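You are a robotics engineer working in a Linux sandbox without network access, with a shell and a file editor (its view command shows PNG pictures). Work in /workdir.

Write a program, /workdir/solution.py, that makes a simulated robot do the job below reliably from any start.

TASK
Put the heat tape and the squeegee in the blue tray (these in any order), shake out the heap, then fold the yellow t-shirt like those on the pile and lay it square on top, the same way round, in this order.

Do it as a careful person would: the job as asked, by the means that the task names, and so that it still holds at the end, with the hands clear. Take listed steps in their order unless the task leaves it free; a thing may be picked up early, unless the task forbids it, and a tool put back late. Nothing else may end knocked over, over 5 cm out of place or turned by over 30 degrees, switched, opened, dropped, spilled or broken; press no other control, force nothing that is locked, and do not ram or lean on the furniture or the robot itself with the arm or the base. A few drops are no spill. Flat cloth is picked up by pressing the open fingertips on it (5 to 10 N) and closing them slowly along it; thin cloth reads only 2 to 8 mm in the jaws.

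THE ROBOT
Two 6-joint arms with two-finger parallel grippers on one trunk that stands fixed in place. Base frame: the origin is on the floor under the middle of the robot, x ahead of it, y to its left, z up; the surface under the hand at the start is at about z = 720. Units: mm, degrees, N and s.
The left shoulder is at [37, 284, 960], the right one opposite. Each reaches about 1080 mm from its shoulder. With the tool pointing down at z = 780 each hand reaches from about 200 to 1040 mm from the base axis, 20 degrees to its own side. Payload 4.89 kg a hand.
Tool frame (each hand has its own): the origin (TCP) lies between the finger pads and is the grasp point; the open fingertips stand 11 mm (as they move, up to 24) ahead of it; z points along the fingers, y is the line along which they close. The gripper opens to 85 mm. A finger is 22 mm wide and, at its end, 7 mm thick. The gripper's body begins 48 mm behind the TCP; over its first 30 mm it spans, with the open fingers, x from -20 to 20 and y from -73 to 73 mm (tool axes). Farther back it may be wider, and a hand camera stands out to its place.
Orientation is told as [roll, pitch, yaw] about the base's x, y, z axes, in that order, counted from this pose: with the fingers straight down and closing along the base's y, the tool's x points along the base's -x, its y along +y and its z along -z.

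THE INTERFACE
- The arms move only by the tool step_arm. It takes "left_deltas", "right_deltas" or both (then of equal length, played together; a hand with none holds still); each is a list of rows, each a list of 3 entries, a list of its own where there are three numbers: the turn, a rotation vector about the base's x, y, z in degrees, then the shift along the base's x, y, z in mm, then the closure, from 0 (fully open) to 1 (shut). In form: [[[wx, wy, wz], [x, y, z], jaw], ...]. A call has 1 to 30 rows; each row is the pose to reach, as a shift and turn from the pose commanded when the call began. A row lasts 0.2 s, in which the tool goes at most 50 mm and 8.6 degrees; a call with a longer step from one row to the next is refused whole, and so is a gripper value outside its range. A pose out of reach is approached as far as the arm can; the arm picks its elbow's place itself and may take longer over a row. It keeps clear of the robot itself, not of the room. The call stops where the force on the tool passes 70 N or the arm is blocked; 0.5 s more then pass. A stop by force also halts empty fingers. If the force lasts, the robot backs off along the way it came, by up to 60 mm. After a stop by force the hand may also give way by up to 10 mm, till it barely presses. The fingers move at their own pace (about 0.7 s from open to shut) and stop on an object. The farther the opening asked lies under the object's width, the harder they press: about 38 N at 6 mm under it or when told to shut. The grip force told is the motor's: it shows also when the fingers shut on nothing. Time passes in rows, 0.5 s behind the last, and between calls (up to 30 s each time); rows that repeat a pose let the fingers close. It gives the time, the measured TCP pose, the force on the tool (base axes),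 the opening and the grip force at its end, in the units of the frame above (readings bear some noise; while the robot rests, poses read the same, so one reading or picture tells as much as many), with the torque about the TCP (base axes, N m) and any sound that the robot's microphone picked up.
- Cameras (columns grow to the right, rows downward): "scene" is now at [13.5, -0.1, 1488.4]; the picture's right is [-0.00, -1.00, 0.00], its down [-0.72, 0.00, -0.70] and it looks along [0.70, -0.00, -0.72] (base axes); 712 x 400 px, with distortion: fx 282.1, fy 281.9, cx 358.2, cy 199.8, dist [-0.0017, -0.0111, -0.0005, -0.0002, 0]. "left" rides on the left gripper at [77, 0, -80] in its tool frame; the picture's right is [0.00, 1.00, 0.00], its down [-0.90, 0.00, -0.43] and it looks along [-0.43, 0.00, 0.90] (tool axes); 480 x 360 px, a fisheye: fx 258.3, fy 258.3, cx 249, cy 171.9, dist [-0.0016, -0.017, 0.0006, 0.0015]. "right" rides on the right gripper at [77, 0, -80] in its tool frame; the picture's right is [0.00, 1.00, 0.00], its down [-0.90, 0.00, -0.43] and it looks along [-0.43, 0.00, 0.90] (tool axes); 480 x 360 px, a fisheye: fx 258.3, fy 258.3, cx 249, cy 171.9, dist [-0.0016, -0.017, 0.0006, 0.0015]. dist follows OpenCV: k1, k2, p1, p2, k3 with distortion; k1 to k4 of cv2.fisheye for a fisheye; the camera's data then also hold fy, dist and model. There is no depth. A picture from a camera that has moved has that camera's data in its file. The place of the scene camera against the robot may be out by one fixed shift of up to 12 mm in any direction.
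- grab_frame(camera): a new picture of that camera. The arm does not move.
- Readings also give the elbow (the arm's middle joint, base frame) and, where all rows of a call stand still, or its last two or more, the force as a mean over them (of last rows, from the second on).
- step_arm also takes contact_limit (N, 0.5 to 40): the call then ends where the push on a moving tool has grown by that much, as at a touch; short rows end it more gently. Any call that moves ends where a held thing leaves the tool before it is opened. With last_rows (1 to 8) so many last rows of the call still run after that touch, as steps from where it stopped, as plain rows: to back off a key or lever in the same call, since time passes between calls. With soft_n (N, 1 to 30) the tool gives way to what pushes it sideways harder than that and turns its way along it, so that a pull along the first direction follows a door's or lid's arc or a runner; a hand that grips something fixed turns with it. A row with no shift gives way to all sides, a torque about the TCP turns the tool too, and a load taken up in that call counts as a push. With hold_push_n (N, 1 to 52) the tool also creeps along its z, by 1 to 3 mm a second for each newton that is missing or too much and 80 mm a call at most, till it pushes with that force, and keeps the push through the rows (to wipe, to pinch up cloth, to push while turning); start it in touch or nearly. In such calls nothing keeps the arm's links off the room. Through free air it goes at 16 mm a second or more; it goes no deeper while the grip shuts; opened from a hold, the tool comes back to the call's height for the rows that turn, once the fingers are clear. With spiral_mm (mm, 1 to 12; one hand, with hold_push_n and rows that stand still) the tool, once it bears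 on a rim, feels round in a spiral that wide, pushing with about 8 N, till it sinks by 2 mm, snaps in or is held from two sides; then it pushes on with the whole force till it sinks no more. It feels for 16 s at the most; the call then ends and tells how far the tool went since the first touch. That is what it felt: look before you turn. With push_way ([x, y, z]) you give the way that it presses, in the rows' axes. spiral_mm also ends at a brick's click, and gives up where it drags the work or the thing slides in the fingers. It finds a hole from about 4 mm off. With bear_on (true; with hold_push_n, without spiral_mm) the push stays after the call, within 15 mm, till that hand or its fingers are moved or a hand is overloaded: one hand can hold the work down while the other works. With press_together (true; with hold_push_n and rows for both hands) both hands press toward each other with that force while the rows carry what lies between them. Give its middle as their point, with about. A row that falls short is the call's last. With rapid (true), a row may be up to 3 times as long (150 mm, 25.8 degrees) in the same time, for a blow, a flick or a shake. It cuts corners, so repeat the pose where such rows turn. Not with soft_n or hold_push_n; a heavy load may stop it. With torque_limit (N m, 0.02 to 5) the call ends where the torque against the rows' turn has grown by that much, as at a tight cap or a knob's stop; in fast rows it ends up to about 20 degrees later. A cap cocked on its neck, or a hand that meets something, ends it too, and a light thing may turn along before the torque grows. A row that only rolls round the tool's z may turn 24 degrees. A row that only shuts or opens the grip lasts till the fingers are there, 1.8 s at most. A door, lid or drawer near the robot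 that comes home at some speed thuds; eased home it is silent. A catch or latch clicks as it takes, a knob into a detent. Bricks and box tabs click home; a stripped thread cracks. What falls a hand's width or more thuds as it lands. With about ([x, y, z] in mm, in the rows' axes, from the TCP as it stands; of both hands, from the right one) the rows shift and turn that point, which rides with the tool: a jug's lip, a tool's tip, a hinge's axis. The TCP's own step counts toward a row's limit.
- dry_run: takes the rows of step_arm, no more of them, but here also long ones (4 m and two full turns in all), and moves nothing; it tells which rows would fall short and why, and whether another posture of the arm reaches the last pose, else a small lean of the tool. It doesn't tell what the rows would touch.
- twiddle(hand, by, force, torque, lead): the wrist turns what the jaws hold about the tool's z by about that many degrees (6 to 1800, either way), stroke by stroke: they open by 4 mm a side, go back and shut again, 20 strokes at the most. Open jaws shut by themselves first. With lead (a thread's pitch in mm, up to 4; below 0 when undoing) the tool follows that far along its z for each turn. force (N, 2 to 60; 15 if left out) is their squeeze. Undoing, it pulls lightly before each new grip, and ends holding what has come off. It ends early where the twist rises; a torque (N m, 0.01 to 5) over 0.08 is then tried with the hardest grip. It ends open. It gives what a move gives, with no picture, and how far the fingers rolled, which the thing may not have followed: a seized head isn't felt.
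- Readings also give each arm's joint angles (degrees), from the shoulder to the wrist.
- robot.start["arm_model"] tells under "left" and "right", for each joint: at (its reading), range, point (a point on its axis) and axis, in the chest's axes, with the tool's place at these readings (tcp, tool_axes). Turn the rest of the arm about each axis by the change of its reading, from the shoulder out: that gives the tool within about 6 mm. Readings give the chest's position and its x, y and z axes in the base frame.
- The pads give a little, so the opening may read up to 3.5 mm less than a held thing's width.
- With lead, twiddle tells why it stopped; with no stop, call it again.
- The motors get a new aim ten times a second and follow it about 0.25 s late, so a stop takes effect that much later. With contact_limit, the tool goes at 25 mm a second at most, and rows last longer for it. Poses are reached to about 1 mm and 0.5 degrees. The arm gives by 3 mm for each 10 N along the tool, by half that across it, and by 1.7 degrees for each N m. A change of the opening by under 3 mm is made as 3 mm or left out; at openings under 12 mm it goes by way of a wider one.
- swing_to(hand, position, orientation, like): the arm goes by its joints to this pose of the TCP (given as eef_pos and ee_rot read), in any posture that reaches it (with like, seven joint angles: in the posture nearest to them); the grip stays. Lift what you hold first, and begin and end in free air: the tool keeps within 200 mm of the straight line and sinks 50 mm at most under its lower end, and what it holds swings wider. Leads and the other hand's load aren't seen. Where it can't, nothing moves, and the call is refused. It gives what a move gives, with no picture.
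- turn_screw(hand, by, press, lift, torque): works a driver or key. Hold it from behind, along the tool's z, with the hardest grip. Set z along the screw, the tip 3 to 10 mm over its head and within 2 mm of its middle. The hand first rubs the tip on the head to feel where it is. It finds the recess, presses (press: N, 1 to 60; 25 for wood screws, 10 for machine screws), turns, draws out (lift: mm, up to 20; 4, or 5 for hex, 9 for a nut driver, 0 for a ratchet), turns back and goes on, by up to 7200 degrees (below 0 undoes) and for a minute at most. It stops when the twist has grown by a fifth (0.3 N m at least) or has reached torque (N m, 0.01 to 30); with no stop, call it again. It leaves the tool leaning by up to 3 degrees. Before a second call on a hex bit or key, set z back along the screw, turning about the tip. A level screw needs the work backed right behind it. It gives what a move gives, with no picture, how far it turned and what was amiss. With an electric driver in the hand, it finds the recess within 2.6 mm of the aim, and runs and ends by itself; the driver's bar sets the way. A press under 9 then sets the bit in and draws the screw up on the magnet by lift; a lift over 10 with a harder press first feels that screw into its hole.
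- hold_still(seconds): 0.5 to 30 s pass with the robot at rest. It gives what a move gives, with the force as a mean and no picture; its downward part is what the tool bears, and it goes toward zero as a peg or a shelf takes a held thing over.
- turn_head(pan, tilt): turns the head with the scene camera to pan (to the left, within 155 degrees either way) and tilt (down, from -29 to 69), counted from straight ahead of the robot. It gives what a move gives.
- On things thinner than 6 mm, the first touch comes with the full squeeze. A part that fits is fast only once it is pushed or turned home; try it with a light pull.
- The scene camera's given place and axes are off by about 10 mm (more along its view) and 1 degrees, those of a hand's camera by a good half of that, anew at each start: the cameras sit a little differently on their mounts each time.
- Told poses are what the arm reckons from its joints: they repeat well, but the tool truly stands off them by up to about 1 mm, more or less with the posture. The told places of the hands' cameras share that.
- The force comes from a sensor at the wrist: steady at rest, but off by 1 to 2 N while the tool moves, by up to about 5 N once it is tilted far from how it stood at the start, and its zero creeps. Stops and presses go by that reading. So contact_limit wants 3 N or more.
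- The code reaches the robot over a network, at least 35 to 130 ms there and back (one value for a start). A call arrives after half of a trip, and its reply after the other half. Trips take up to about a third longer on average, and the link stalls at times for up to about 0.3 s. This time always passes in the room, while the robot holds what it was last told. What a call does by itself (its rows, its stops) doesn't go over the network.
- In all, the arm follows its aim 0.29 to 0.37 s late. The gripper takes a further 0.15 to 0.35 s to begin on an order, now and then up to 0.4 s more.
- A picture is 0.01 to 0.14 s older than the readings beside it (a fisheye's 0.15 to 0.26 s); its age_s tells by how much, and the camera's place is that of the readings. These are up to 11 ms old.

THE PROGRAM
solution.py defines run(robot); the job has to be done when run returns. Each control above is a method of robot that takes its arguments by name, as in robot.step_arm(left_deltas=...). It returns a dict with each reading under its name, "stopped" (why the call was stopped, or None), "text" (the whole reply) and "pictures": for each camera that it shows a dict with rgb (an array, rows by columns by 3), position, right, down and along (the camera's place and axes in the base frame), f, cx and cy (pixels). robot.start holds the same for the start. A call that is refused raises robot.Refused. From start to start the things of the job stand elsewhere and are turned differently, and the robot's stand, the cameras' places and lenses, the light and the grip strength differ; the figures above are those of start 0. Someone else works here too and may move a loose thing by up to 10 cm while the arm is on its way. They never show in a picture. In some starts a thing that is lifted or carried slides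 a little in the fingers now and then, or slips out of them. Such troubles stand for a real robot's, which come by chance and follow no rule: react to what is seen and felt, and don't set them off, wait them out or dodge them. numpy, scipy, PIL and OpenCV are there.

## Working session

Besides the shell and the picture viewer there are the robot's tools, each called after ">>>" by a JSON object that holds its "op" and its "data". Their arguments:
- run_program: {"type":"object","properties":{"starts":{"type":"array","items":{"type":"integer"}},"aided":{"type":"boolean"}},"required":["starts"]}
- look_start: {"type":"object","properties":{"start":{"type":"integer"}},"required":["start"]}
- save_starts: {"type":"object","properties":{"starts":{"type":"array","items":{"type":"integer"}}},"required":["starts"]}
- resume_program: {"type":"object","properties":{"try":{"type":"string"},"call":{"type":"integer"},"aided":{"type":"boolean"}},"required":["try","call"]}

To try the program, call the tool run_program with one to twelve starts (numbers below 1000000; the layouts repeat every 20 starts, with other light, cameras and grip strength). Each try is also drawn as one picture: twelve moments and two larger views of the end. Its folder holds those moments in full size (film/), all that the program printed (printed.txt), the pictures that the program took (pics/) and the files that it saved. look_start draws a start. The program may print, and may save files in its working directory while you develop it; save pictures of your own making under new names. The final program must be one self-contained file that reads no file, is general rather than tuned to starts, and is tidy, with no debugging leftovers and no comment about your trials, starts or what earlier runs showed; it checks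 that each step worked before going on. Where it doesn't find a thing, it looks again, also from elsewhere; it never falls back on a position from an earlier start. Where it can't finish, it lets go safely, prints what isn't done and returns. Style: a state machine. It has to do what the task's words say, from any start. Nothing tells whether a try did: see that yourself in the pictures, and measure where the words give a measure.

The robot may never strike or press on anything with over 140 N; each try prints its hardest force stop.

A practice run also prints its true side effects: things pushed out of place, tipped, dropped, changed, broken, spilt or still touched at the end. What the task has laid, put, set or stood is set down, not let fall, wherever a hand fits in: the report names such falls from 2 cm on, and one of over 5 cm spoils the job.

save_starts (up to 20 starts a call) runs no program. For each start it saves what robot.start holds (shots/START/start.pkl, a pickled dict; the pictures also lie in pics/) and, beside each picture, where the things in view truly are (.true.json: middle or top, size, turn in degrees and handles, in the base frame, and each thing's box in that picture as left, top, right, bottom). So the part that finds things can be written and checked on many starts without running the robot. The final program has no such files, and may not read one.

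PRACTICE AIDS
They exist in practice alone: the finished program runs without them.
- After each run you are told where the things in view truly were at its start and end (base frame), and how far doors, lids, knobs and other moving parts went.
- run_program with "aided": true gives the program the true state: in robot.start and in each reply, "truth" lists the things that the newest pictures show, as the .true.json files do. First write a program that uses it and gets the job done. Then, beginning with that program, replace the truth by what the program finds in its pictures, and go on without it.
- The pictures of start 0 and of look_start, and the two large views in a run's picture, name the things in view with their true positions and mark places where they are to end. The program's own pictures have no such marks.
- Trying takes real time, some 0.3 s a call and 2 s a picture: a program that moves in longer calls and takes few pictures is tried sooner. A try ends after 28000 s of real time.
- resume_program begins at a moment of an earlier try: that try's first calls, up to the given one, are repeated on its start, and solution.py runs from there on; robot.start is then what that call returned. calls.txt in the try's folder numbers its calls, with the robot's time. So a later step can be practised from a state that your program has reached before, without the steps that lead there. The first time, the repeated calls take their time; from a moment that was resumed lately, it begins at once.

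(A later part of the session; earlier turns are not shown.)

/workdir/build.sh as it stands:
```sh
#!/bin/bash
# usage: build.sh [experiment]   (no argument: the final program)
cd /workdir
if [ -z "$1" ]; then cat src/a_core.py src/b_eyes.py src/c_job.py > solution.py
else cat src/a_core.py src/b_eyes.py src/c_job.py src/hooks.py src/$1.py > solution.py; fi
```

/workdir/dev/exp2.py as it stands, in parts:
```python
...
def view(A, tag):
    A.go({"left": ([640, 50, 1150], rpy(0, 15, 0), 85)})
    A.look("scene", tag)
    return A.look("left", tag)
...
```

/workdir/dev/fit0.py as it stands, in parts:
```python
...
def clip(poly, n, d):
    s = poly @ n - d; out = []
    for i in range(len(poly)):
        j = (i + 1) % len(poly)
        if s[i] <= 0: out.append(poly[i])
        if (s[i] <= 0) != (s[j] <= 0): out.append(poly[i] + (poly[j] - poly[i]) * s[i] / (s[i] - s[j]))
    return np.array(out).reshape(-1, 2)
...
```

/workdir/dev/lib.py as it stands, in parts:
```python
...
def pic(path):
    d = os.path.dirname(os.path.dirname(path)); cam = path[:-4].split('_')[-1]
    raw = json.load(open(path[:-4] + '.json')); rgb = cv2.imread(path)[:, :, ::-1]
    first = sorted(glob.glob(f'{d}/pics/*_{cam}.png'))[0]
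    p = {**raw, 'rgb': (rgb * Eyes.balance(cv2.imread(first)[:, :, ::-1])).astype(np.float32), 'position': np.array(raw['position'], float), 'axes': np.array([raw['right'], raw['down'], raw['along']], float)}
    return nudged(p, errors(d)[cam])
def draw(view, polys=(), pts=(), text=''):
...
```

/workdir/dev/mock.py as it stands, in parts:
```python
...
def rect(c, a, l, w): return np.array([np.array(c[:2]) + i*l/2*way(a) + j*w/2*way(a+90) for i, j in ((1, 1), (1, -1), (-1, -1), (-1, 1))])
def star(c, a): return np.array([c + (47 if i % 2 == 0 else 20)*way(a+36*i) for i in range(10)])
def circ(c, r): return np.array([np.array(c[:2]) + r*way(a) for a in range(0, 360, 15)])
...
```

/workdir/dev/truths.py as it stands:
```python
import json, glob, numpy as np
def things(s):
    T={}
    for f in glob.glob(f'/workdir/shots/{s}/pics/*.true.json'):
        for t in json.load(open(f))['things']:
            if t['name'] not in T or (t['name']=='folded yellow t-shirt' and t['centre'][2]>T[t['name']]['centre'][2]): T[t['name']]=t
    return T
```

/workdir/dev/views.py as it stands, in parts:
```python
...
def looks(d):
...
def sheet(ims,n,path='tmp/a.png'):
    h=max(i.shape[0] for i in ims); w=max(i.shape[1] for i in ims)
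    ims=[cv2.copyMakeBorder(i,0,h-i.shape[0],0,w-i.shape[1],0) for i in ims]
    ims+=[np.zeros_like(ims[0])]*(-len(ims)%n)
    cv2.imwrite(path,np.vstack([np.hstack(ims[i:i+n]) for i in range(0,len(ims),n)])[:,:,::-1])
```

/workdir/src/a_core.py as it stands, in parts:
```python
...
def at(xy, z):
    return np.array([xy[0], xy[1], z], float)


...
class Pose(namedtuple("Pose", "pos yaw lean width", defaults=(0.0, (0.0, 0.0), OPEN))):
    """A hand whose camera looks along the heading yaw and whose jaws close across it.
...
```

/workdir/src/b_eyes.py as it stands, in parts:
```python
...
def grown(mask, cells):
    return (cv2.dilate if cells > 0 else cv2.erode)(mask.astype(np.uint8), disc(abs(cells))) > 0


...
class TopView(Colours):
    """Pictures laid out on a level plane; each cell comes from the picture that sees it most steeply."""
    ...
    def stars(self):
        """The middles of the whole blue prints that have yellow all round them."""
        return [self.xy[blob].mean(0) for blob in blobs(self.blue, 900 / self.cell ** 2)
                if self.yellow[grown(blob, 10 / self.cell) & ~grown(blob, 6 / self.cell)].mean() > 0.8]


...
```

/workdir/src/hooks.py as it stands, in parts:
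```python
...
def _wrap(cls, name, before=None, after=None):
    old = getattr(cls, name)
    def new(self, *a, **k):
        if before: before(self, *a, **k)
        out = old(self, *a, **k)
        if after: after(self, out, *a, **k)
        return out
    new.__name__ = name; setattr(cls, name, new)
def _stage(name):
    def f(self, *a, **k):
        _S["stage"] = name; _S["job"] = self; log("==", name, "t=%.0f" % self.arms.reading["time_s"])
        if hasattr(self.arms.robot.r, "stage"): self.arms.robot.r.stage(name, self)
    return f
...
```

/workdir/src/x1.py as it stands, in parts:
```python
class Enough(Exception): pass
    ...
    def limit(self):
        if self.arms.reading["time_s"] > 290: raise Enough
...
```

>>> {"op": "run_program", "data": {"starts": [0,2,7,9,10,12], "aided": true}}

```text
start 0: the program ran to its end; ended at 0 s after 0 calls; force stops 0; side effects: none; picture: runs/009_start0/film.png
truly, at the start (base frame, mm): heat tape middle [756.0, -330.0, 739.0], turned -102.0 degrees; tee tray top [842.0, -410.0, 733.0], turned -102.0 degrees; squeegee middle [734.0, -438.0, 740.0], turned -102.0 degrees; yellow t-shirt middle [630.0, 46.0, 748.0], its own corners (two of the hem, then the upper outer ends) [[565.0, 59.0, 722.0], [601.0, -25.0, 722.0], [634.0, -50.0, 721.0], [579.0, 125.0, 721.0]], the middle of its top edge [731.0, 33.0, 722.0], 20% lying open; folded yellow t-shirt middle [570.0, -355.0, 760.0], turned -101.0 degrees; folded yellow t-shirt middle [568.0, -356.0, 739.0], turned -103.0 degrees; shirt board middle [666.0, -373.0, 724.0], turned -102.0 degrees; napkin middle [701.0, 403.0, 738.0], its own corners [[625.0, 484.0, 725.0], [630.0, 325.0, 724.0], [775.0, 314.0, 734.0], [774.0, 483.0, 725.0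]], 36% lying open; white bin middle [702.0, 405.0, 740.0], turned -90.0 degrees; blue tray middle [842.0, -410.0, 744.0], turned -102.0 degrees
truly, at the end (base frame, mm): heat tape middle [756.0, -330.0, 739.0], turned -102.0 degrees; tee tray top [842.0, -410.0, 733.0], turned -102.0 degrees; squeegee middle [734.0, -438.0, 740.0], turned -102.0 degrees; yellow t-shirt middle [630.0, 46.0, 748.0], its own corners (two of the hem, then the upper outer ends) [[565.0, 59.0, 722.0], [601.0, -25.0, 722.0], [634.0, -50.0, 721.0], [579.0, 125.0, 721.0]], the middle of its top edge [731.0, 33.0, 722.0], 20% lying open; folded yellow t-shirt middle [570.0, -355.0, 760.0], turned -101.0 degrees; folded yellow t-shirt middle [568.0, -356.0, 739.0], turned -103.0 degrees; shirt board middle [666.0, -373.0, 724.0], turned -102.0 degrees; napkin middle [701.0, 403.0, 738.0], its own corners [[625.0, 484.0, 725.0], [630.0, 325.0, 724.0], [775.0, 314.0, 734.0], [774.0, 483.0, 725.0]], 36% lying open; white bin middle [702.0, 405.0, 740.0], turned -90.0 degrees; blue tray middle [842.0, -410.0, 744.0], turned -102.0 degrees
TypeError: Robot.__getattr__.<locals>.call() takes 0 positional arguments but 2 were given

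start 2: the program ran to its end; ended at 0 s after 0 calls; force stops 0; side effects: none; picture: runs/009_start2/film.png
truly, at the start (base frame, mm): heat tape middle [747.0, -279.0, 739.0], turned -90.0 degrees; tee tray top [847.0, -340.0, 733.0], turned -90.0 degrees; squeegee middle [747.0, -389.0, 740.0], turned -90.0 degrees; yellow t-shirt middle [641.0, 54.0, 748.0], its own corners (two of the hem, then the upper outer ends) [[642.0, 119.0, 722.0], [566.0, 68.0, 722.0], [548.0, 32.0, 721.0], [709.0, 118.0, 721.0]], the middle of its top edge [647.0, -48.0, 722.0], 20% lying open; folded yellow t-shirt middle [570.0, -341.0, 760.0], turned -89.0 degrees; folded yellow t-shirt middle [568.0, -338.0, 739.0], turned -92.0 degrees; shirt board middle [667.0, -339.0, 724.0], turned -90.0 degrees; napkin middle [702.0, 403.0, 738.0], its own corners [[626.0, 484.0, 725.0], [630.0, 325.0, 724.0], [775.0, 313.0, 734.0], [775.0, 483.0, 725.0]], 36% lying open; white bin middle [702.0, 405.0, 740.0], turned -90.0 degrees; blue tray middle [847.0, -340.0, 744.0], turned -90.0 degrees
truly, at the end (base frame, mm): heat tape middle [747.0, -279.0, 739.0], turned -90.0 degrees; tee tray top [847.0, -340.0, 733.0], turned -90.0 degrees; squeegee middle [747.0, -389.0, 740.0], turned -90.0 degrees; yellow t-shirt middle [641.0, 54.0, 748.0], its own corners (two of the hem, then the upper outer ends) [[642.0, 119.0, 722.0], [566.0, 68.0, 722.0], [548.0, 32.0, 721.0], [709.0, 118.0, 721.0]], the middle of its top edge [647.0, -48.0, 722.0], 20% lying open; folded yellow t-shirt middle [570.0, -341.0, 760.0], turned -89.0 degrees; folded yellow t-shirt middle [568.0, -338.0, 739.0], turned -92.0 degrees; shirt board middle [667.0, -339.0, 724.0], turned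 -90.0 degrees; napkin middle [702.0, 403.0, 738.0], its own corners [[626.0, 484.0, 725.0], [630.0, 325.0, 724.0], [775.0, 313.0, 734.0], [775.0, 483.0, 725.0]], 36% lying open; white bin middle [702.0, 405.0, 740.0], turned -90.0 degrees; blue tray middle [847.0, -340.0, 744.0], turned -90.0 degrees
TypeError: Robot.__getattr__.<locals>.call() takes 0 positional arguments but 2 were given

start 7: the program ran to its end; ended at 0 s after 0 calls; force stops 0; side effects: none; picture: runs/009_start7/film.png
truly, at the start (base frame, mm): heat tape middle [786.0, -288.0, 739.0], turned -90.0 degrees; tee tray top [886.0, -348.0, 733.0], turned -90.0 degrees; squeegee middle [786.0, -398.0, 740.0], turned -90.0 degrees; yellow t-shirt middle [647.0, 35.0, 748.0], its own corners (two of the hem, then the upper outer ends) [[696.0, -10.0, 722.0], [708.0, 81.0, 722.0], [693.0, 119.0, 721.0], [650.0, -59.0, 721.0]], the middle of its top edge [567.0, 98.0, 722.0], 20% lying open; folded yellow t-shirt middle [609.0, -351.0, 760.0], turned -89.0 degrees; folded yellow t-shirt middle [608.0, -348.0, 739.0], turned -91.0 degrees; shirt board middle [706.0, -348.0, 724.0], turned -90.0 degrees; napkin middle [702.0, 403.0, 738.0], its own corners [[626.0, 484.0, 725.0], [630.0, 325.0, 724.0], [775.0, 313.0, 734.0], [775.0, 483.0, 725.0]], 36% lying open; blue tray middle [886.0, -348.0, 744.0], turned -90.0 degrees; white bin middle [702.0, 405.0, 740.0], turned -90.0 degrees
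truly, at the end (base frame, mm): heat tape middle [786.0, -288.0, 739.0], turned -90.0 degrees; tee tray top [886.0, -348.0, 733.0], turned -90.0 degrees; squeegee middle [786.0, -398.0, 740.0], turned -90.0 degrees; yellow t-shirt middle [647.0, 35.0, 748.0], its own corners (two of the hem, then the upper outer ends) [[696.0, -10.0, 722.0], [708.0, 81.0, 722.0], [693.0, 119.0, 721.0], [650.0, -59.0, 721.0]], the middle of its top edge [567.0, 98.0, 722.0], 20% lying open; folded yellow t-shirt middle [609.0, -351.0, 760.0], turned -89.0 degrees; folded yellow t-shirt middle [608.0, -348.0, 739.0], turned -91.0 degrees; shirt board middle [706.0, -348.0, 724.0], turned -90.0 degrees; napkin middle [702.0, 403.0, 738.0], its own corners [[626.0, 484.0, 725.0], [630.0, 325.0, 724.0], [775.0, 313.0, 734.0], [775.0, 483.0, 725.0]], 36% lying open; blue tray middle [886.0, -348.0, 744.0], turned -90.0 degrees; white bin middle [702.0, 405.0, 740.0], turned -90.0 degrees
TypeError: Robot.__getattr__.<locals>.call() takes 0 positional arguments but 2 were given

start 9: the program ran to its end; ended at 0 s after 0 calls; force stops 0; side effects: none; picture: runs/009_start9/film.png
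truly, at the start (base frame, mm): heat tape middle [770.0, -327.0, 739.0], turned -108.0 degrees; tee tray top [847.0, -415.0, 733.0], turned -108.0 degrees; squeegee middle [737.0, -432.0, 740.0], turned -108.0 degrees; yellow t-shirt middle [629.0, 46.0, 748.0], its own corners (two of the hem, then the upper outer ends) [[564.0, 53.0, 722.0], [607.0, -28.0, 722.0], [641.0, -50.0, 721.0], [573.0, 119.0, 721.0]], the middle of its top edge [731.0, 40.0, 722.0], 20% lying open; folded yellow t-shirt middle [582.0, -334.0, 760.0], turned -106.0 degrees; folded yellow t-shirt middle [581.0, -330.0, 739.0], turned -109.0 degrees; shirt board middle [676.0, -360.0, 724.0], turned -108.0 degrees; napkin middle [701.0, 403.0, 738.0], its own corners [[625.0, 484.0, 725.0], [630.0, 325.0, 724.0], [775.0, 314.0, 734.0], [774.0, 483.0, 725.0]], 36% lying open; white bin middle [702.0, 405.0, 740.0], turned -90.0 degrees; blue tray middle [847.0, -415.0, 744.0], turned -108.0 degrees
truly, at the end (base frame, mm): heat tape middle [770.0, -327.0, 739.0], turned -108.0 degrees; tee tray top [847.0, -415.0, 733.0], turned -108.0 degrees; squeegee middle [737.0, -432.0, 740.0], turned -108.0 degrees; yellow t-shirt middle [629.0, 46.0, 748.0], its own corners (two of the hem, then the upper outer ends) [[564.0, 53.0, 722.0], [607.0, -28.0, 722.0], [641.0, -50.0, 721.0], [573.0, 119.0, 721.0]], the middle of its top edge [731.0, 40.0, 722.0], 20% lying open; folded yellow t-shirt middle [582.0, -334.0, 760.0], turned -106.0 degrees; folded yellow t-shirt middle [581.0, -330.0, 739.0], turned -109.0 degrees; shirt board middle [676.0, -360.0, 724.0], turned -108.0 degrees; napkin middle [701.0, 403.0, 738.0], its own corners [[625.0, 484.0, 725.0], [630.0, 325.0, 724.0], [775.0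, 314.0, 734.0], [774.0, 483.0, 725.0]], 36% lying open; white bin middle [702.0, 405.0, 740.0], turned -90.0 degrees; blue tray middle [847.0, -415.0, 744.0], turned -108.0 degrees
TypeError: Robot.__getattr__.<locals>.call() takes 0 positional arguments but 2 were given

start 10: the program ran to its end; ended at 0 s after 0 calls; force stops 0; side effects: none; picture: runs/009_start10/film.png
truly, at the start (base frame, mm): heat tape middle [773.0, -282.0, 739.0], turned -94.0 degrees; tee tray top [869.0, -348.0, 733.0], turned -94.0 degrees; squeegee middle [766.0, -391.0, 740.0], turned -94.0 degrees; yellow t-shirt middle [632.0, 36.0, 748.0], its own corners (two of the hem, then the upper outer ends) [[587.0, -12.0, 722.0], [678.0, -26.0, 722.0], [715.0, -12.0, 721.0], [539.0, 34.0, 721.0]], the middle of its top edge [696.0, 115.0, 722.0], 20% lying open; folded yellow t-shirt middle [592.0, -333.0, 760.0], turned -93.0 degrees; folded yellow t-shirt middle [591.0, -332.0, 739.0], turned -95.0 degrees; napkin middle [702.0, 403.0, 738.0], its own corners [[626.0, 484.0, 725.0], [630.0, 325.0, 724.0], [775.0, 313.0, 734.0], [775.0, 483.0, 725.0]], 36% lying open; white bin middle [702.0, 405.0, 740.0], turned -90.0 degrees; shirt board middle [689.0, -336.0, 724.0], turned -94.0 degrees; blue tray middle [869.0, -348.0, 744.0], turned -94.0 degrees
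truly, at the end (base frame, mm): heat tape middle [773.0, -282.0, 739.0], turned -94.0 degrees; tee tray top [869.0, -348.0, 733.0], turned -94.0 degrees; squeegee middle [766.0, -391.0, 740.0], turned -94.0 degrees; yellow t-shirt middle [632.0, 36.0, 748.0], its own corners (two of the hem, then the upper outer ends) [[587.0, -12.0, 722.0], [678.0, -26.0, 722.0], [715.0, -12.0, 721.0], [539.0, 34.0, 721.0]], the middle of its top edge [696.0, 115.0, 722.0], 20% lying open; folded yellow t-shirt middle [592.0, -333.0, 760.0], turned -93.0 degrees; folded yellow t-shirt middle [591.0, -332.0, 739.0], turned -95.0 degrees; napkin middle [702.0, 403.0, 738.0], its own corners [[626.0, 484.0, 725.0], [630.0, 325.0, 724.0], [775.0, 313.0, 734.0], [775.0, 483.0, 725.0]], 36% lying open; white bin middle [702.0, 405.0, 740.0], turned -90.0 degrees; shirt board middle [689.0, -336.0, 724.0], turned -94.0 degrees; blue tray middle [869.0, -348.0, 744.0], turned -94.0 degrees
TypeError: Robot.__getattr__.<locals>.call() takes 0 positional arguments but 2 were given

start 12: the program ran to its end; ended at 0 s after 0 calls; force stops 0; side effects: none; picture: runs/009_start12/film.png
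truly, at the start (base frame, mm): heat tape middle [767.0, -351.0, 739.0], turned -105.0 degrees; tee tray top [848.0, -434.0, 733.0], turned -105.0 degrees; squeegee middle [738.0, -457.0, 740.0], turned -105.0 degrees; yellow t-shirt middle [641.0, -18.0, 748.0], its own corners (two of the hem, then the upper outer ends) [[651.0, -82.0, 722.0], [718.0, -19.0, 722.0], [729.0, 20.0, 721.0], [585.0, -93.0, 721.0]], the middle of its top edge [617.0, 81.0, 722.0], 20% lying open; folded yellow t-shirt middle [579.0, -366.0, 760.0], turned -104.0 degrees; folded yellow t-shirt middle [577.0, -365.0, 739.0], turned -106.0 degrees; shirt board middle [674.0, -388.0, 724.0], turned -105.0 degrees; napkin middle [701.0, 353.0, 738.0], its own corners [[625.0, 434.0, 725.0], [630.0, 275.0, 724.0], [775.0, 264.0, 734.0], [774.0, 433.0, 725.0]], 36% lying open; white bin middle [702.0, 355.0, 740.0], turned -90.0 degrees; blue tray middle [848.0, -434.0, 744.0], turned -105.0 degrees
truly, at the end (base frame, mm): heat tape middle [767.0, -351.0, 739.0], turned -105.0 degrees; tee tray top [848.0, -434.0, 733.0], turned -105.0 degrees; squeegee middle [738.0, -457.0, 740.0], turned -105.0 degrees; yellow t-shirt middle [641.0, -18.0, 748.0], its own corners (two of the hem, then the upper outer ends) [[651.0, -82.0, 722.0], [718.0, -19.0, 722.0], [729.0, 20.0, 721.0], [585.0, -93.0, 721.0]], the middle of its top edge [617.0, 81.0, 722.0], 20% lying open; folded yellow t-shirt middle [579.0, -366.0, 760.0], turned -104.0 degrees; folded yellow t-shirt middle [577.0, -365.0, 739.0], turned -106.0 degrees; shirt board middle [674.0, -388.0, 724.0], turned -105.0 degrees; napkin middle [701.0, 353.0, 738.0], its own corners [[625.0, 434.0, 725.0], [630.0, 275.0, 724.0], [775.0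, 264.0, 734.0], [774.0, 433.0, 725.0]], 36% lying open; white bin middle [702.0, 355.0, 740.0], turned -90.0 degrees; blue tray middle [848.0, -434.0, 744.0], turned -105.0 degrees
TypeError: Robot.__getattr__.<locals>.call() takes 0 positional arguments but 2 were given
```

```bash
cd /workdir; sed -i 's/if hasattr(self.arms.robot.r, "stage")/if "stage" in vars(type(self.arms.robot.r))/' src/hooks.py; ./build.sh x0; G='Error' python3 dev/mock.py 0 | cut -c1-100
```

```text
<run_path>.Enough
start 0 ok 34 s 35 calls
```

>>> {"op": "run_program", "data": {"starts": [7,12], "aided": true}}

```text
start 7: the program ran to its end; ended at 4 s after 4 calls; force stops 0; side effects: none; picture: runs/010_start7/film.png
truly, at the start (base frame, mm): heat tape middle [786.0, -288.0, 739.0], turned -90.0 degrees; tee tray top [886.0, -348.0, 733.0], turned -90.0 degrees; squeegee middle [786.0, -398.0, 740.0], turned -90.0 degrees; yellow t-shirt middle [647.0, 35.0, 748.0], its own corners (two of the hem, then the upper outer ends) [[696.0, -10.0, 722.0], [708.0, 81.0, 722.0], [693.0, 119.0, 721.0], [650.0, -59.0, 721.0]], the middle of its top edge [567.0, 98.0, 722.0], 20% lying open; folded yellow t-shirt middle [609.0, -351.0, 760.0], turned -89.0 degrees; folded yellow t-shirt middle [608.0, -348.0, 739.0], turned -91.0 degrees; shirt board middle [706.0, -348.0, 724.0], turned -90.0 degrees; napkin middle [702.0, 403.0, 738.0], its own corners [[626.0, 484.0, 725.0], [630.0, 325.0, 724.0], [775.0, 313.0, 734.0], [775.0, 483.0, 725.0]], 36% lying open; blue tray middle [886.0, -348.0, 744.0], turned -90.0 degrees; white bin middle [702.0, 405.0, 740.0], turned -90.0 degrees
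truly, at the end (base frame, mm): heat tape middle [786.0, -288.0, 739.0], turned -90.0 degrees; tee tray top [886.0, -348.0, 733.0], turned -90.0 degrees; squeegee middle [786.0, -398.0, 740.0], turned -90.0 degrees; yellow t-shirt middle [647.0, 35.0, 748.0], its own corners (two of the hem, then the upper outer ends) [[696.0, -10.0, 722.0], [708.0, 81.0, 722.0], [693.0, 119.0, 721.0], [650.0, -59.0, 721.0]], the middle of its top edge [567.0, 98.0, 722.0], 20% lying open; napkin middle [702.0, 403.0, 738.0], its own corners [[626.0, 484.0, 725.0], [630.0, 325.0, 724.0], [775.0, 313.0, 734.0], [775.0, 483.0, 725.0]], 36% lying open; white bin middle [702.0, 405.0, 740.0], turned -90.0 degrees
Setback: the pile is not in view.
<run_path>.Enough

start 12: the program ran to its end; ended at 5 s after 4 calls; force stops 0; side effects: none; picture: runs/010_start12/film.png
truly, at the start (base frame, mm): heat tape middle [767.0, -351.0, 739.0], turned -105.0 degrees; tee tray top [848.0, -434.0, 733.0], turned -105.0 degrees; squeegee middle [738.0, -457.0, 740.0], turned -105.0 degrees; yellow t-shirt middle [641.0, -18.0, 748.0], its own corners (two of the hem, then the upper outer ends) [[651.0, -82.0, 722.0], [718.0, -19.0, 722.0], [729.0, 20.0, 721.0], [585.0, -93.0, 721.0]], the middle of its top edge [617.0, 81.0, 722.0], 20% lying open; folded yellow t-shirt middle [579.0, -366.0, 760.0], turned -104.0 degrees; folded yellow t-shirt middle [577.0, -365.0, 739.0], turned -106.0 degrees; shirt board middle [674.0, -388.0, 724.0], turned -105.0 degrees; napkin middle [701.0, 353.0, 738.0], its own corners [[625.0, 434.0, 725.0], [630.0, 275.0, 724.0], [775.0, 264.0, 734.0], [774.0, 433.0, 725.0]], 36% lying open; white bin middle [702.0, 355.0, 740.0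], turned -90.0 degrees; blue tray middle [848.0, -434.0, 744.0], turned -105.0 degrees
truly, at the end (base frame, mm): heat tape middle [767.0, -351.0, 739.0], turned -105.0 degrees; tee tray top [848.0, -434.0, 733.0], turned -105.0 degrees; squeegee middle [738.0, -457.0, 740.0], turned -105.0 degrees; yellow t-shirt middle [641.0, -18.0, 748.0], its own corners (two of the hem, then the upper outer ends) [[651.0, -82.0, 722.0], [718.0, -19.0, 722.0], [729.0, 20.0, 721.0], [585.0, -93.0, 721.0]], the middle of its top edge [617.0, 81.0, 722.0], 20% lying open; napkin middle [701.0, 353.0, 738.0], its own corners [[625.0, 434.0, 725.0], [630.0, 275.0, 724.0], [775.0, 264.0, 734.0], [774.0, 433.0, 725.0]], 36% lying open; white bin middle [702.0, 355.0, 740.0], turned -90.0 degrees
Setback: the pile is not in view.
<run_path>.Enough
```

```bash
cd /workdir; python3 - <<'E'
import sys; sys.path.insert(0,'dev')
from lib import *
d='runs/010_start7'; L=looks(d); P=[pic(o[3]) for o in L]
v=TopView(P,771.)
m=np.dstack([v.yellow,v.table,v.blue]).astype(np.uint8)[::-1,::-1]*255
sheet([draw(v),m]+[p['rgb'].clip(0,255).astype(np.uint8) for p in P],2)
E
cat runs/010_start7/log.txt | head -8
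```

```text
== calibrate t=0
#1 t=2.7 dt=2.7 rows=7 real=2 l[450, 450, 1050] F[0.4, 0.0, -0.2] w85.3 r[740, 1, 1050] F[-0.1, 0.6, -0.6] w85.3 
#2 look right calibrate
   truth [[696, -10, 722], [708, 81, 722], [693, 119, 721], [650, -59, 721]] [567, 98, 722] open 0.20 top 793.0
#3 t=4.4 dt=1.7 rows=5 real=2 r[547, 0, 1095] F[0.2, 0.1, 0.2] w85.3 
#4 look right calibrate
   truth [[696, -10, 722], [708, 81, 722], [693, 119, 721], [650, -59, 721]] [567, 98, 722] open 0.20 top 793.0
   SETBACK the pile is not in view
```

View /workdir/tmp/a.png

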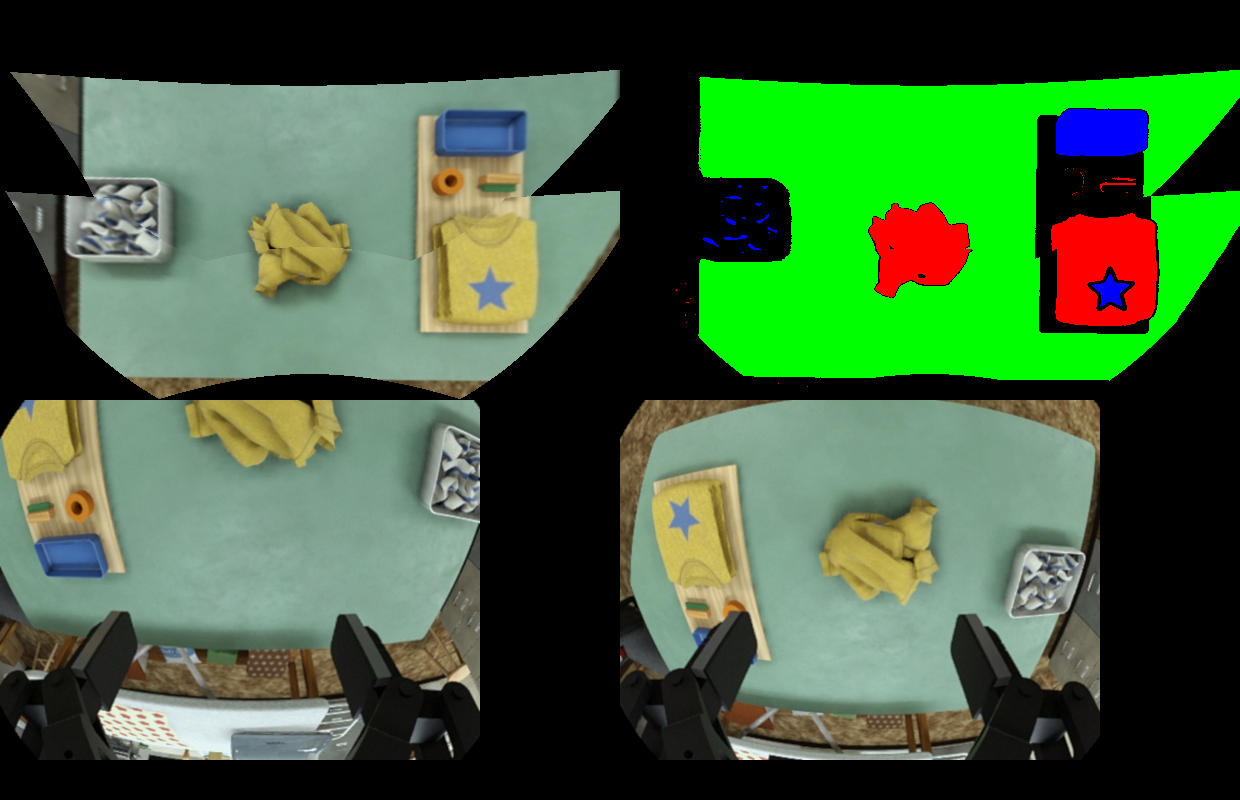

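```bash
cd /workdir; cat > dev/ed.py <<'E'
class Ed:
    def __init__(s, p): s.p = '/workdir/' + p; s.s = open(s.p).read()
    def __call__(s, a, b):
        assert a in s.s, a
        s.s = s.s.replace(a, b); open(s.p, 'w').write(s.s); return s
    def between(s, a, b, new):
        i = s.s.index(a); j = s.s.index(b, i); s.s = s.s[:i] + new + s.s[j:]; open(s.p, 'w').write(s.s); return s
E
python3 - <<'E'
import sys; sys.path.insert(0,'dev')
from ed import Ed
Ed('src/b_eyes.py')("if self.yellow[grown(blob, 10 / self.cell) & ~grown(blob, 6 / self.cell)].mean() > 0.8]","if (self.yellowness[grown(blob, 14 / self.cell) & ~grown(blob, 9 / self.cell)] > 0.28).mean() > 0.75]")
Ed('src/c_job.py')("Pose(at((547, y), 1095)), Pose(at((740, y), 1050)","Pose(at((535, y), 1095)), Pose(at((730, y), 1050)")
from lib import *
for s in (7,12):
    P=[pic(o[3]) for o in looks(f'runs/010_start{s}')]; print(TopView(P,771.).stars())
E
./build.sh x0
```

```text
[array([ 546.69824561, -362.43859649])]
[array([ 525.47920434, -352.06509946])]
```

>>> {"op": "run_program", "data": {"starts": [7,12], "aided": true}}

```text
start 7: the program ran to its end; ended at 39 s after 35 calls; force stops 0; side effects: none; picture: runs/011_start7/film.png
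truly, at the start (base frame, mm): heat tape middle [786.0, -288.0, 739.0], turned -90.0 degrees; tee tray top [886.0, -348.0, 733.0], turned -90.0 degrees; squeegee middle [786.0, -398.0, 740.0], turned -90.0 degrees; yellow t-shirt middle [647.0, 35.0, 748.0], its own corners (two of the hem, then the upper outer ends) [[696.0, -10.0, 722.0], [708.0, 81.0, 722.0], [693.0, 119.0, 721.0], [650.0, -59.0, 721.0]], the middle of its top edge [567.0, 98.0, 722.0], 20% lying open; folded yellow t-shirt middle [609.0, -351.0, 760.0], turned -89.0 degrees; folded yellow t-shirt middle [608.0, -348.0, 739.0], turned -91.0 degrees; shirt board middle [706.0, -348.0, 724.0], turned -90.0 degrees; napkin middle [702.0, 403.0, 738.0], its own corners [[626.0, 484.0, 725.0], [630.0, 325.0, 724.0], [775.0, 313.0, 734.0], [775.0, 483.0, 725.0]], 36% lying open; blue tray middle [886.0, -348.0, 744.0], turned -90.0 degrees; white bin middle [702.0, 405.0, 740.0], turned -90.0 degrees
truly, at the end (base frame, mm): heat tape middle [786.0, -288.0, 739.0], turned -90.0 degrees; tee tray top [886.0, -348.0, 733.0], turned -90.0 degrees; squeegee middle [786.0, -398.0, 740.0], turned -90.0 degrees; yellow t-shirt middle [647.0, 35.0, 748.0], its own corners (two of the hem, then the upper outer ends) [[696.0, -10.0, 722.0], [708.0, 81.0, 722.0], [693.0, 119.0, 721.0], [650.0, -59.0, 721.0]], the middle of its top edge [567.0, 98.0, 722.0], 20% lying open; napkin middle [702.0, 403.0, 738.0], its own corners [[626.0, 484.0, 725.0], [630.0, 325.0, 724.0], [775.0, 313.0, 734.0], [775.0, 483.0, 725.0]], 36% lying open; white bin middle [702.0, 405.0, 740.0], turned -90.0 degrees
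<run_path>.Enough

start 12: the program ran to its end; ended at 39 s after 35 calls; force stops 0; side effects: none; picture: runs/011_start12/film.png
truly, at the start (base frame, mm): heat tape middle [767.0, -351.0, 739.0], turned -105.0 degrees; tee tray top [848.0, -434.0, 733.0], turned -105.0 degrees; squeegee middle [738.0, -457.0, 740.0], turned -105.0 degrees; yellow t-shirt middle [641.0, -18.0, 748.0], its own corners (two of the hem, then the upper outer ends) [[651.0, -82.0, 722.0], [718.0, -19.0, 722.0], [729.0, 20.0, 721.0], [585.0, -93.0, 721.0]], the middle of its top edge [617.0, 81.0, 722.0], 20% lying open; folded yellow t-shirt middle [579.0, -366.0, 760.0], turned -104.0 degrees; folded yellow t-shirt middle [577.0, -365.0, 739.0], turned -106.0 degrees; shirt board middle [674.0, -388.0, 724.0], turned -105.0 degrees; napkin middle [701.0, 353.0, 738.0], its own corners [[625.0, 434.0, 725.0], [630.0, 275.0, 724.0], [775.0, 264.0, 734.0], [774.0, 433.0, 725.0]], 36% lying open; white bin middle [702.0, 355.0, 740.0], turned -90.0 degrees; blue tray middle [848.0, -434.0, 744.0], turned -105.0 degrees
truly, at the end (base frame, mm): heat tape middle [767.0, -351.0, 739.0], turned -105.0 degrees; tee tray top [848.0, -434.0, 733.0], turned -105.0 degrees; squeegee middle [738.0, -457.0, 740.0], turned -105.0 degrees; yellow t-shirt middle [641.0, -18.0, 748.0], its own corners (two of the hem, then the upper outer ends) [[651.0, -82.0, 722.0], [718.0, -19.0, 722.0], [729.0, 20.0, 721.0], [585.0, -93.0, 721.0]], the middle of its top edge [617.0, 81.0, 722.0], 20% lying open; napkin middle [701.0, 353.0, 738.0], its own corners [[625.0, 434.0, 725.0], [630.0, 275.0, 724.0], [775.0, 264.0, 734.0], [774.0, 433.0, 725.0]], 36% lying open; white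 bin middle [702.0, 355.0, 740.0], turned -90.0 degrees
<run_path>.Enough
```

```bash
cd /workdir; for s in 7 12; do grep -v -E 'look|truth' runs/011_start$s/log.txt | sed 's/ERR.*//' | cut -c1-200 | head -28; done
```

```text
== calibrate t=0
#1 t=3.1 dt=3.1 rows=7 real=3 l[450, 450, 1050] F[0.5, 0.5, -0.3] w85.3 r[730, 0, 1050] F[0.0, 0.3, -0.1] w85.3 
#3 t=4.8 dt=1.7 rows=5 real=2 r[535, 0, 1095] F[0.3, 0.1, -0.2] w85.3 
#5 t=6.7 dt=1.9 rows=5 real=1 r[577, -183, 1121] F[-0.3, 0.5, 0.0] w85.3 
#7 t=9.0 dt=2.3 rows=7 real=2 r[577, -563, 1121] F[-0.1, 0.4, -0.3] w85.3 
#9 t=11.6 dt=2.6 rows=9 real=2 r[519, -352, 901] F[0.2, -0.4, -0.1] w85.3 
#11 t=13.6 dt=2.0 rows=6 real=2 r[547, -379, 904] F[-0.9, 0.3, 0.3] w85.3 
#13 t=15.2 dt=1.6 rows=4 real=1 r[547, -280, 876] F[1.0, -0.3, -1.0] w85.3 
#15 t=17.4 dt=2.2 rows=7 real=2 r[577, -362, 871] F[-0.3, -0.1, -0.3] w85.3 
#17 t=19.2 dt=1.8 rows=5 real=2 r[450, -560, 1100] F[-0.2, -0.1, -0.4] w85.3 
#18 t=21.7 dt=2.5 rows=9 real=3 l[576, -86, 1050] F[-1.7, 0.1, 0.0] w85.3 
#20 t=22.7 dt=1.0 rows=1 real=1 r[450, -560, 1100] F[-0.3, 0.4, 0.1] w85.3 
#21 t=24.6 dt=1.9 rows=6 real=2 l[576, -288, 878] F[-1.2, 0.2, 0.8] w85.3 
#23 t=27.5 dt=2.9 rows=10 real=2 l[450, 450, 1050] F[0.7, -0.6, 0.1] w85.3 
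   calib 8 ([559.8, -350.3, 764.8] 0.5) [-2.2, 2.7, 0.5, -0.3, -0.2, -0.1] [6.0, 6.3, 11.1, 0.1, 0.6, -0.4] 
#24 t=29.4 dt=1.9 rows=6 real=2 r[612, -349, 1105] F[0.0, -0.1, -0.1] w85.3 
   pile ([605.5, -349.5] 1.3 226.5 183.3) (((609.0 -351.0 760.0) -89.0) ((608.0 -348.0 739.0) -91.0))
   thing heat tape (786.0 -288.0 739.0) -90.0
#26 t=31.5 dt=2.1 rows=6 real=2 r[786, -288, 861] F[0.2, 0.3, 0.3] w85.3 
   thing squeegee (786.0 -398.0 740.0) -90.0
#28 t=33.0 dt=1.5 rows=4 real=1 r[786, -398, 860] F[-0.1, 0.5, 0.2] w85.3 
   thing tee tray (886.0 -348.0 733.0) -90.0
#30 t=34.6 dt=1.6 rows=4 real=1 r[886, -347, 860] F[-0.2, 0.0, -0.2] w85.3 
== map_table t=35
#32 t=37.0 dt=2.4 rows=8 real=2 l[450, 450, 1050] F[0.2, 0.0, -0.6] w85.3 r[730, 1, 1051] F[-0.3, 0.6, 0.1] w85.3 
#34 t=38.8 dt=1.8 rows=5 real=1 r[535, 1, 1096] F[0.1, 0.5, -0.1] w85.3 
   map 314.8 -234.0 370.0
Traceback (most recent call last):
== calibrate t=0
#1 t=3.3 dt=3.3 rows=8 real=2 l[450, 450, 1050] F[-0.1, -0.3, -0.1] w85.3 r[730, 1, 1050] F[0.7, -0.4, -0.1] w85.3 
#3 t=5.0 dt=1.7 rows=5 real=2 r[535, 0, 1095] F[0.1, -0.4, 0.0] w85.3 
#5 t=6.9 dt=1.9 rows=5 real=2 r[555, -172, 1121] F[-0.1, 0.0, 0.0] w85.3 
#7 t=9.1 dt=2.2 rows=7 real=2 r[555, -552, 1121] F[0.1, -0.2, -0.4] w85.3 
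#9 t=11.8 dt=2.7 rows=9 real=2 r[496, -342, 901] F[0.1, -0.2, 0.2] w85.3 
#11 t=13.8 dt=2.0 rows=6 real=2 r[525, -369, 904] F[-0.6, -0.3, -0.2] w85.3 
#13 t=15.4 dt=1.6 rows=4 real=1 r[525, -270, 876] F[0.3, 0.1, -0.4] w85.3 
#15 t=17.7 dt=2.3 rows=7 real=2 r[555, -352, 871] F[-0.3, 0.2, -0.3] w85.3 
#17 t=19.5 dt=1.8 rows=5 real=2 r[449, -559, 1101] F[0.0, -0.1, -0.3] w85.3 
#18 t=22.0 dt=2.5 rows=9 real=2 l[555, -76, 1050] F[0.3, -0.6, 0.1] w85.3 
#20 t=23.0 dt=1.0 rows=1 real=1 r[450, -560, 1100] F[-0.1, -0.3, -0.1] w85.3 
#21 t=24.9 dt=1.9 rows=6 real=2 l[555, -278, 877] F[0.2, -0.6, 0.3] w85.3 
#23 t=27.7 dt=2.8 rows=10 real=2 l[450, 451, 1050] F[-0.1, 0.2, 0.3] w85.3 
   calib 8 ([532.1, -352.9, 763.7] 0.4) [-0.0, -1.4, -0.9, 0.3, -0.0, 0.1] [-2.6, 3.9, 9.2, -0.1, 0.1, 0.3] 
#24 t=29.8 dt=2.1 rows=6 real=2 r[584, -353, 1103] F[-0.1, -0.1, 0.0] w85.3 
   pile ([576.4, -364.4] -12.9 227.1 184.6) (((579.0 -366.0 760.0) -104.0) ((577.0 -365.0 739.0) -106.0))
   thing heat tape (767.0 -351.0 739.0) -105.0
#26 t=31.8 dt=2.0 rows=6 real=2 r[767, -351, 860] F[-0.1, -0.1, 0.1] w85.3 
   thing squeegee (738.0 -457.0 740.0) -105.0
#28 t=33.4 dt=1.6 rows=4 real=1 r[738, -457, 860] F[0.3, 0.0, -0.1] w85.3 
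   thing tee tray (848.0 -434.0 733.0) -105.0
#30 t=35.0 dt=1.6 rows=4 real=2 r[848, -433, 860] F[0.0, -0.1, -0.2] w85.3 
== map_table t=35
#32 t=37.6 dt=2.6 rows=9 real=3 l[450, 450, 1050] F[-0.4, -0.2, 0.1] w85.3 r[730, 0, 1050] F[0.2, 0.0, -0.2] w85.3 
#34 t=39.4 dt=1.8 rows=5 real=1 r[535, 0, 1096] F[0.0, 0.0, 0.2] w85.3 
   map 258.1 -222.0 370.0
Traceback (most recent call last):
```

```bash
cd /workdir; python3 - <<'E'
import sys; sys.path.insert(0,'dev')
from lib import *
from truths import things
from mock import rect,circ
ims=[]
for s in (7,12):
    d=f'runs/011_start{s}'; T=things(s)
    for o in looks(d):
        if o[1] in T:
            t=T[o[1]]; c=t.get('centre') or t['top']; z={'heat tape':749,'squeegee':751,'tee tray':759}[o[1]]
            v=TopView([pic(o[3])],z,c[:2],(75,110),0.5)
            ims.append(draw(v,[circ(c,27) if z==749 else rect(c,t['yaw'],*({751:(70,36),759:(170,85)}[z]))],text=o[1]))
sheet(ims,3)
E
```

```text
(no output)
```

View /workdir/tmp/a.png

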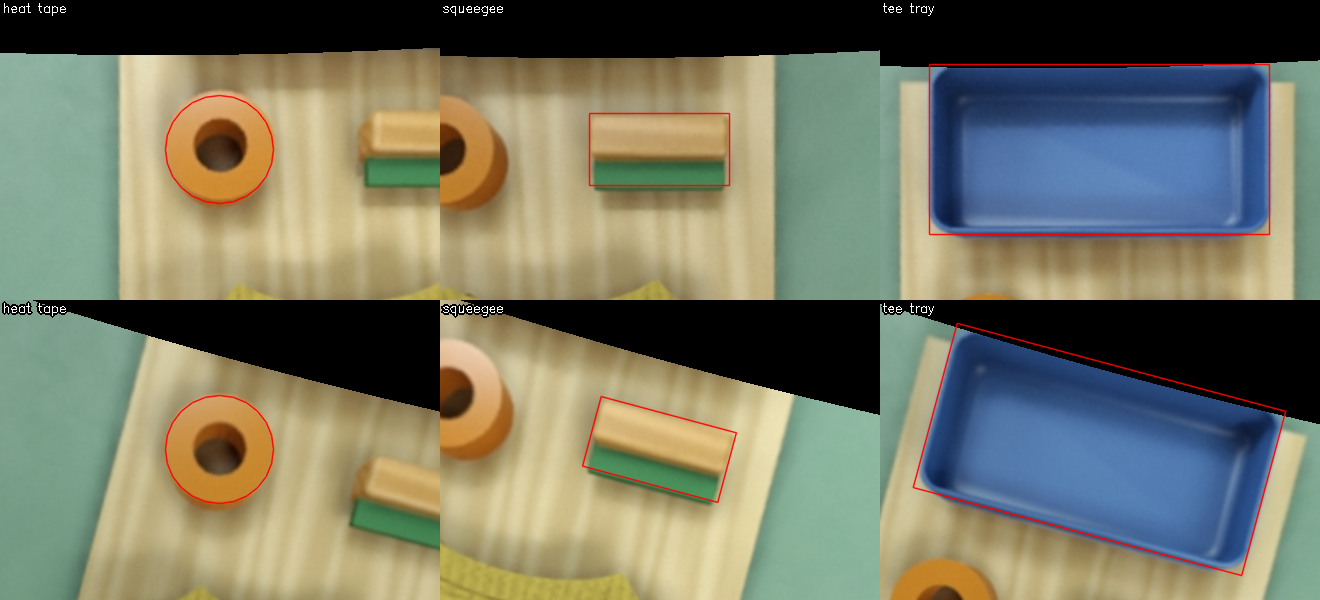

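```bash
cd /workdir; python3 - <<'E'
import sys; sys.path.insert(0,'dev')
from ed import Ed
Ed('src/c_job.py')('''        blocked = view.xy[grown(grown(view.seen & ~self.clear, -2), 2)]
        self.near = blocked[(np.abs(blocked[:, 1] - y) < 100) & (blocked[:, 0] < x), 0].max(initial=370.0)
        beside = blocked[(blocked[:, 0] > self.near + 60) & (blocked[:, 0] < self.near + 480), 1]
''','''        self.near = view.xy[self.clear & (np.abs(view.xy[..., 1] - y) < 30), 0].min()
        blocked = view.xy[grown(grown(view.seen & ~self.clear, -2), 2)]
        beside = blocked[(blocked[:, 0] > self.near + 30) & (blocked[:, 0] < self.near + 480), 1]
''')('x, y = view.xy[heaps[0]].mean(0)','y = view.xy[heaps[0]].mean(0)[1]')("self.star[2] + 5, 40","self.star[2] + 7, 40")("self.star[2] - 6, self.star[:2]","self.star[2] - 8, self.star[:2]")
Ed('src/x1.py').between('    def limit(self)','    _wrap(Job, "map_table", stow_views)','''    def limit(t):
        def f(self):
            if self.arms.reading["time_s"] > t: raise Enough
        return f
    for n, t in (("shake_heap", 170), ("shake_by_corner", 200), ("lay_by_shoulders", 250), ("recover", 250)): _wrap(Job, n, limit(t))
''')('    _wrap(Job, "map_table", stow_views)\n','')
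E
./build.sh x1; G='Error|SETB|map' python3 dev/mock.py 0,CH,SH 1,SH | cut -c1-100
```

```text
== map_table t=24
   map 312.0 -224.0 380.0
== map_table t=24
   map 312.0 -220.0 380.0
start 0 ok 235 s 151 calls
start 1 ok 191 s 131 calls
```

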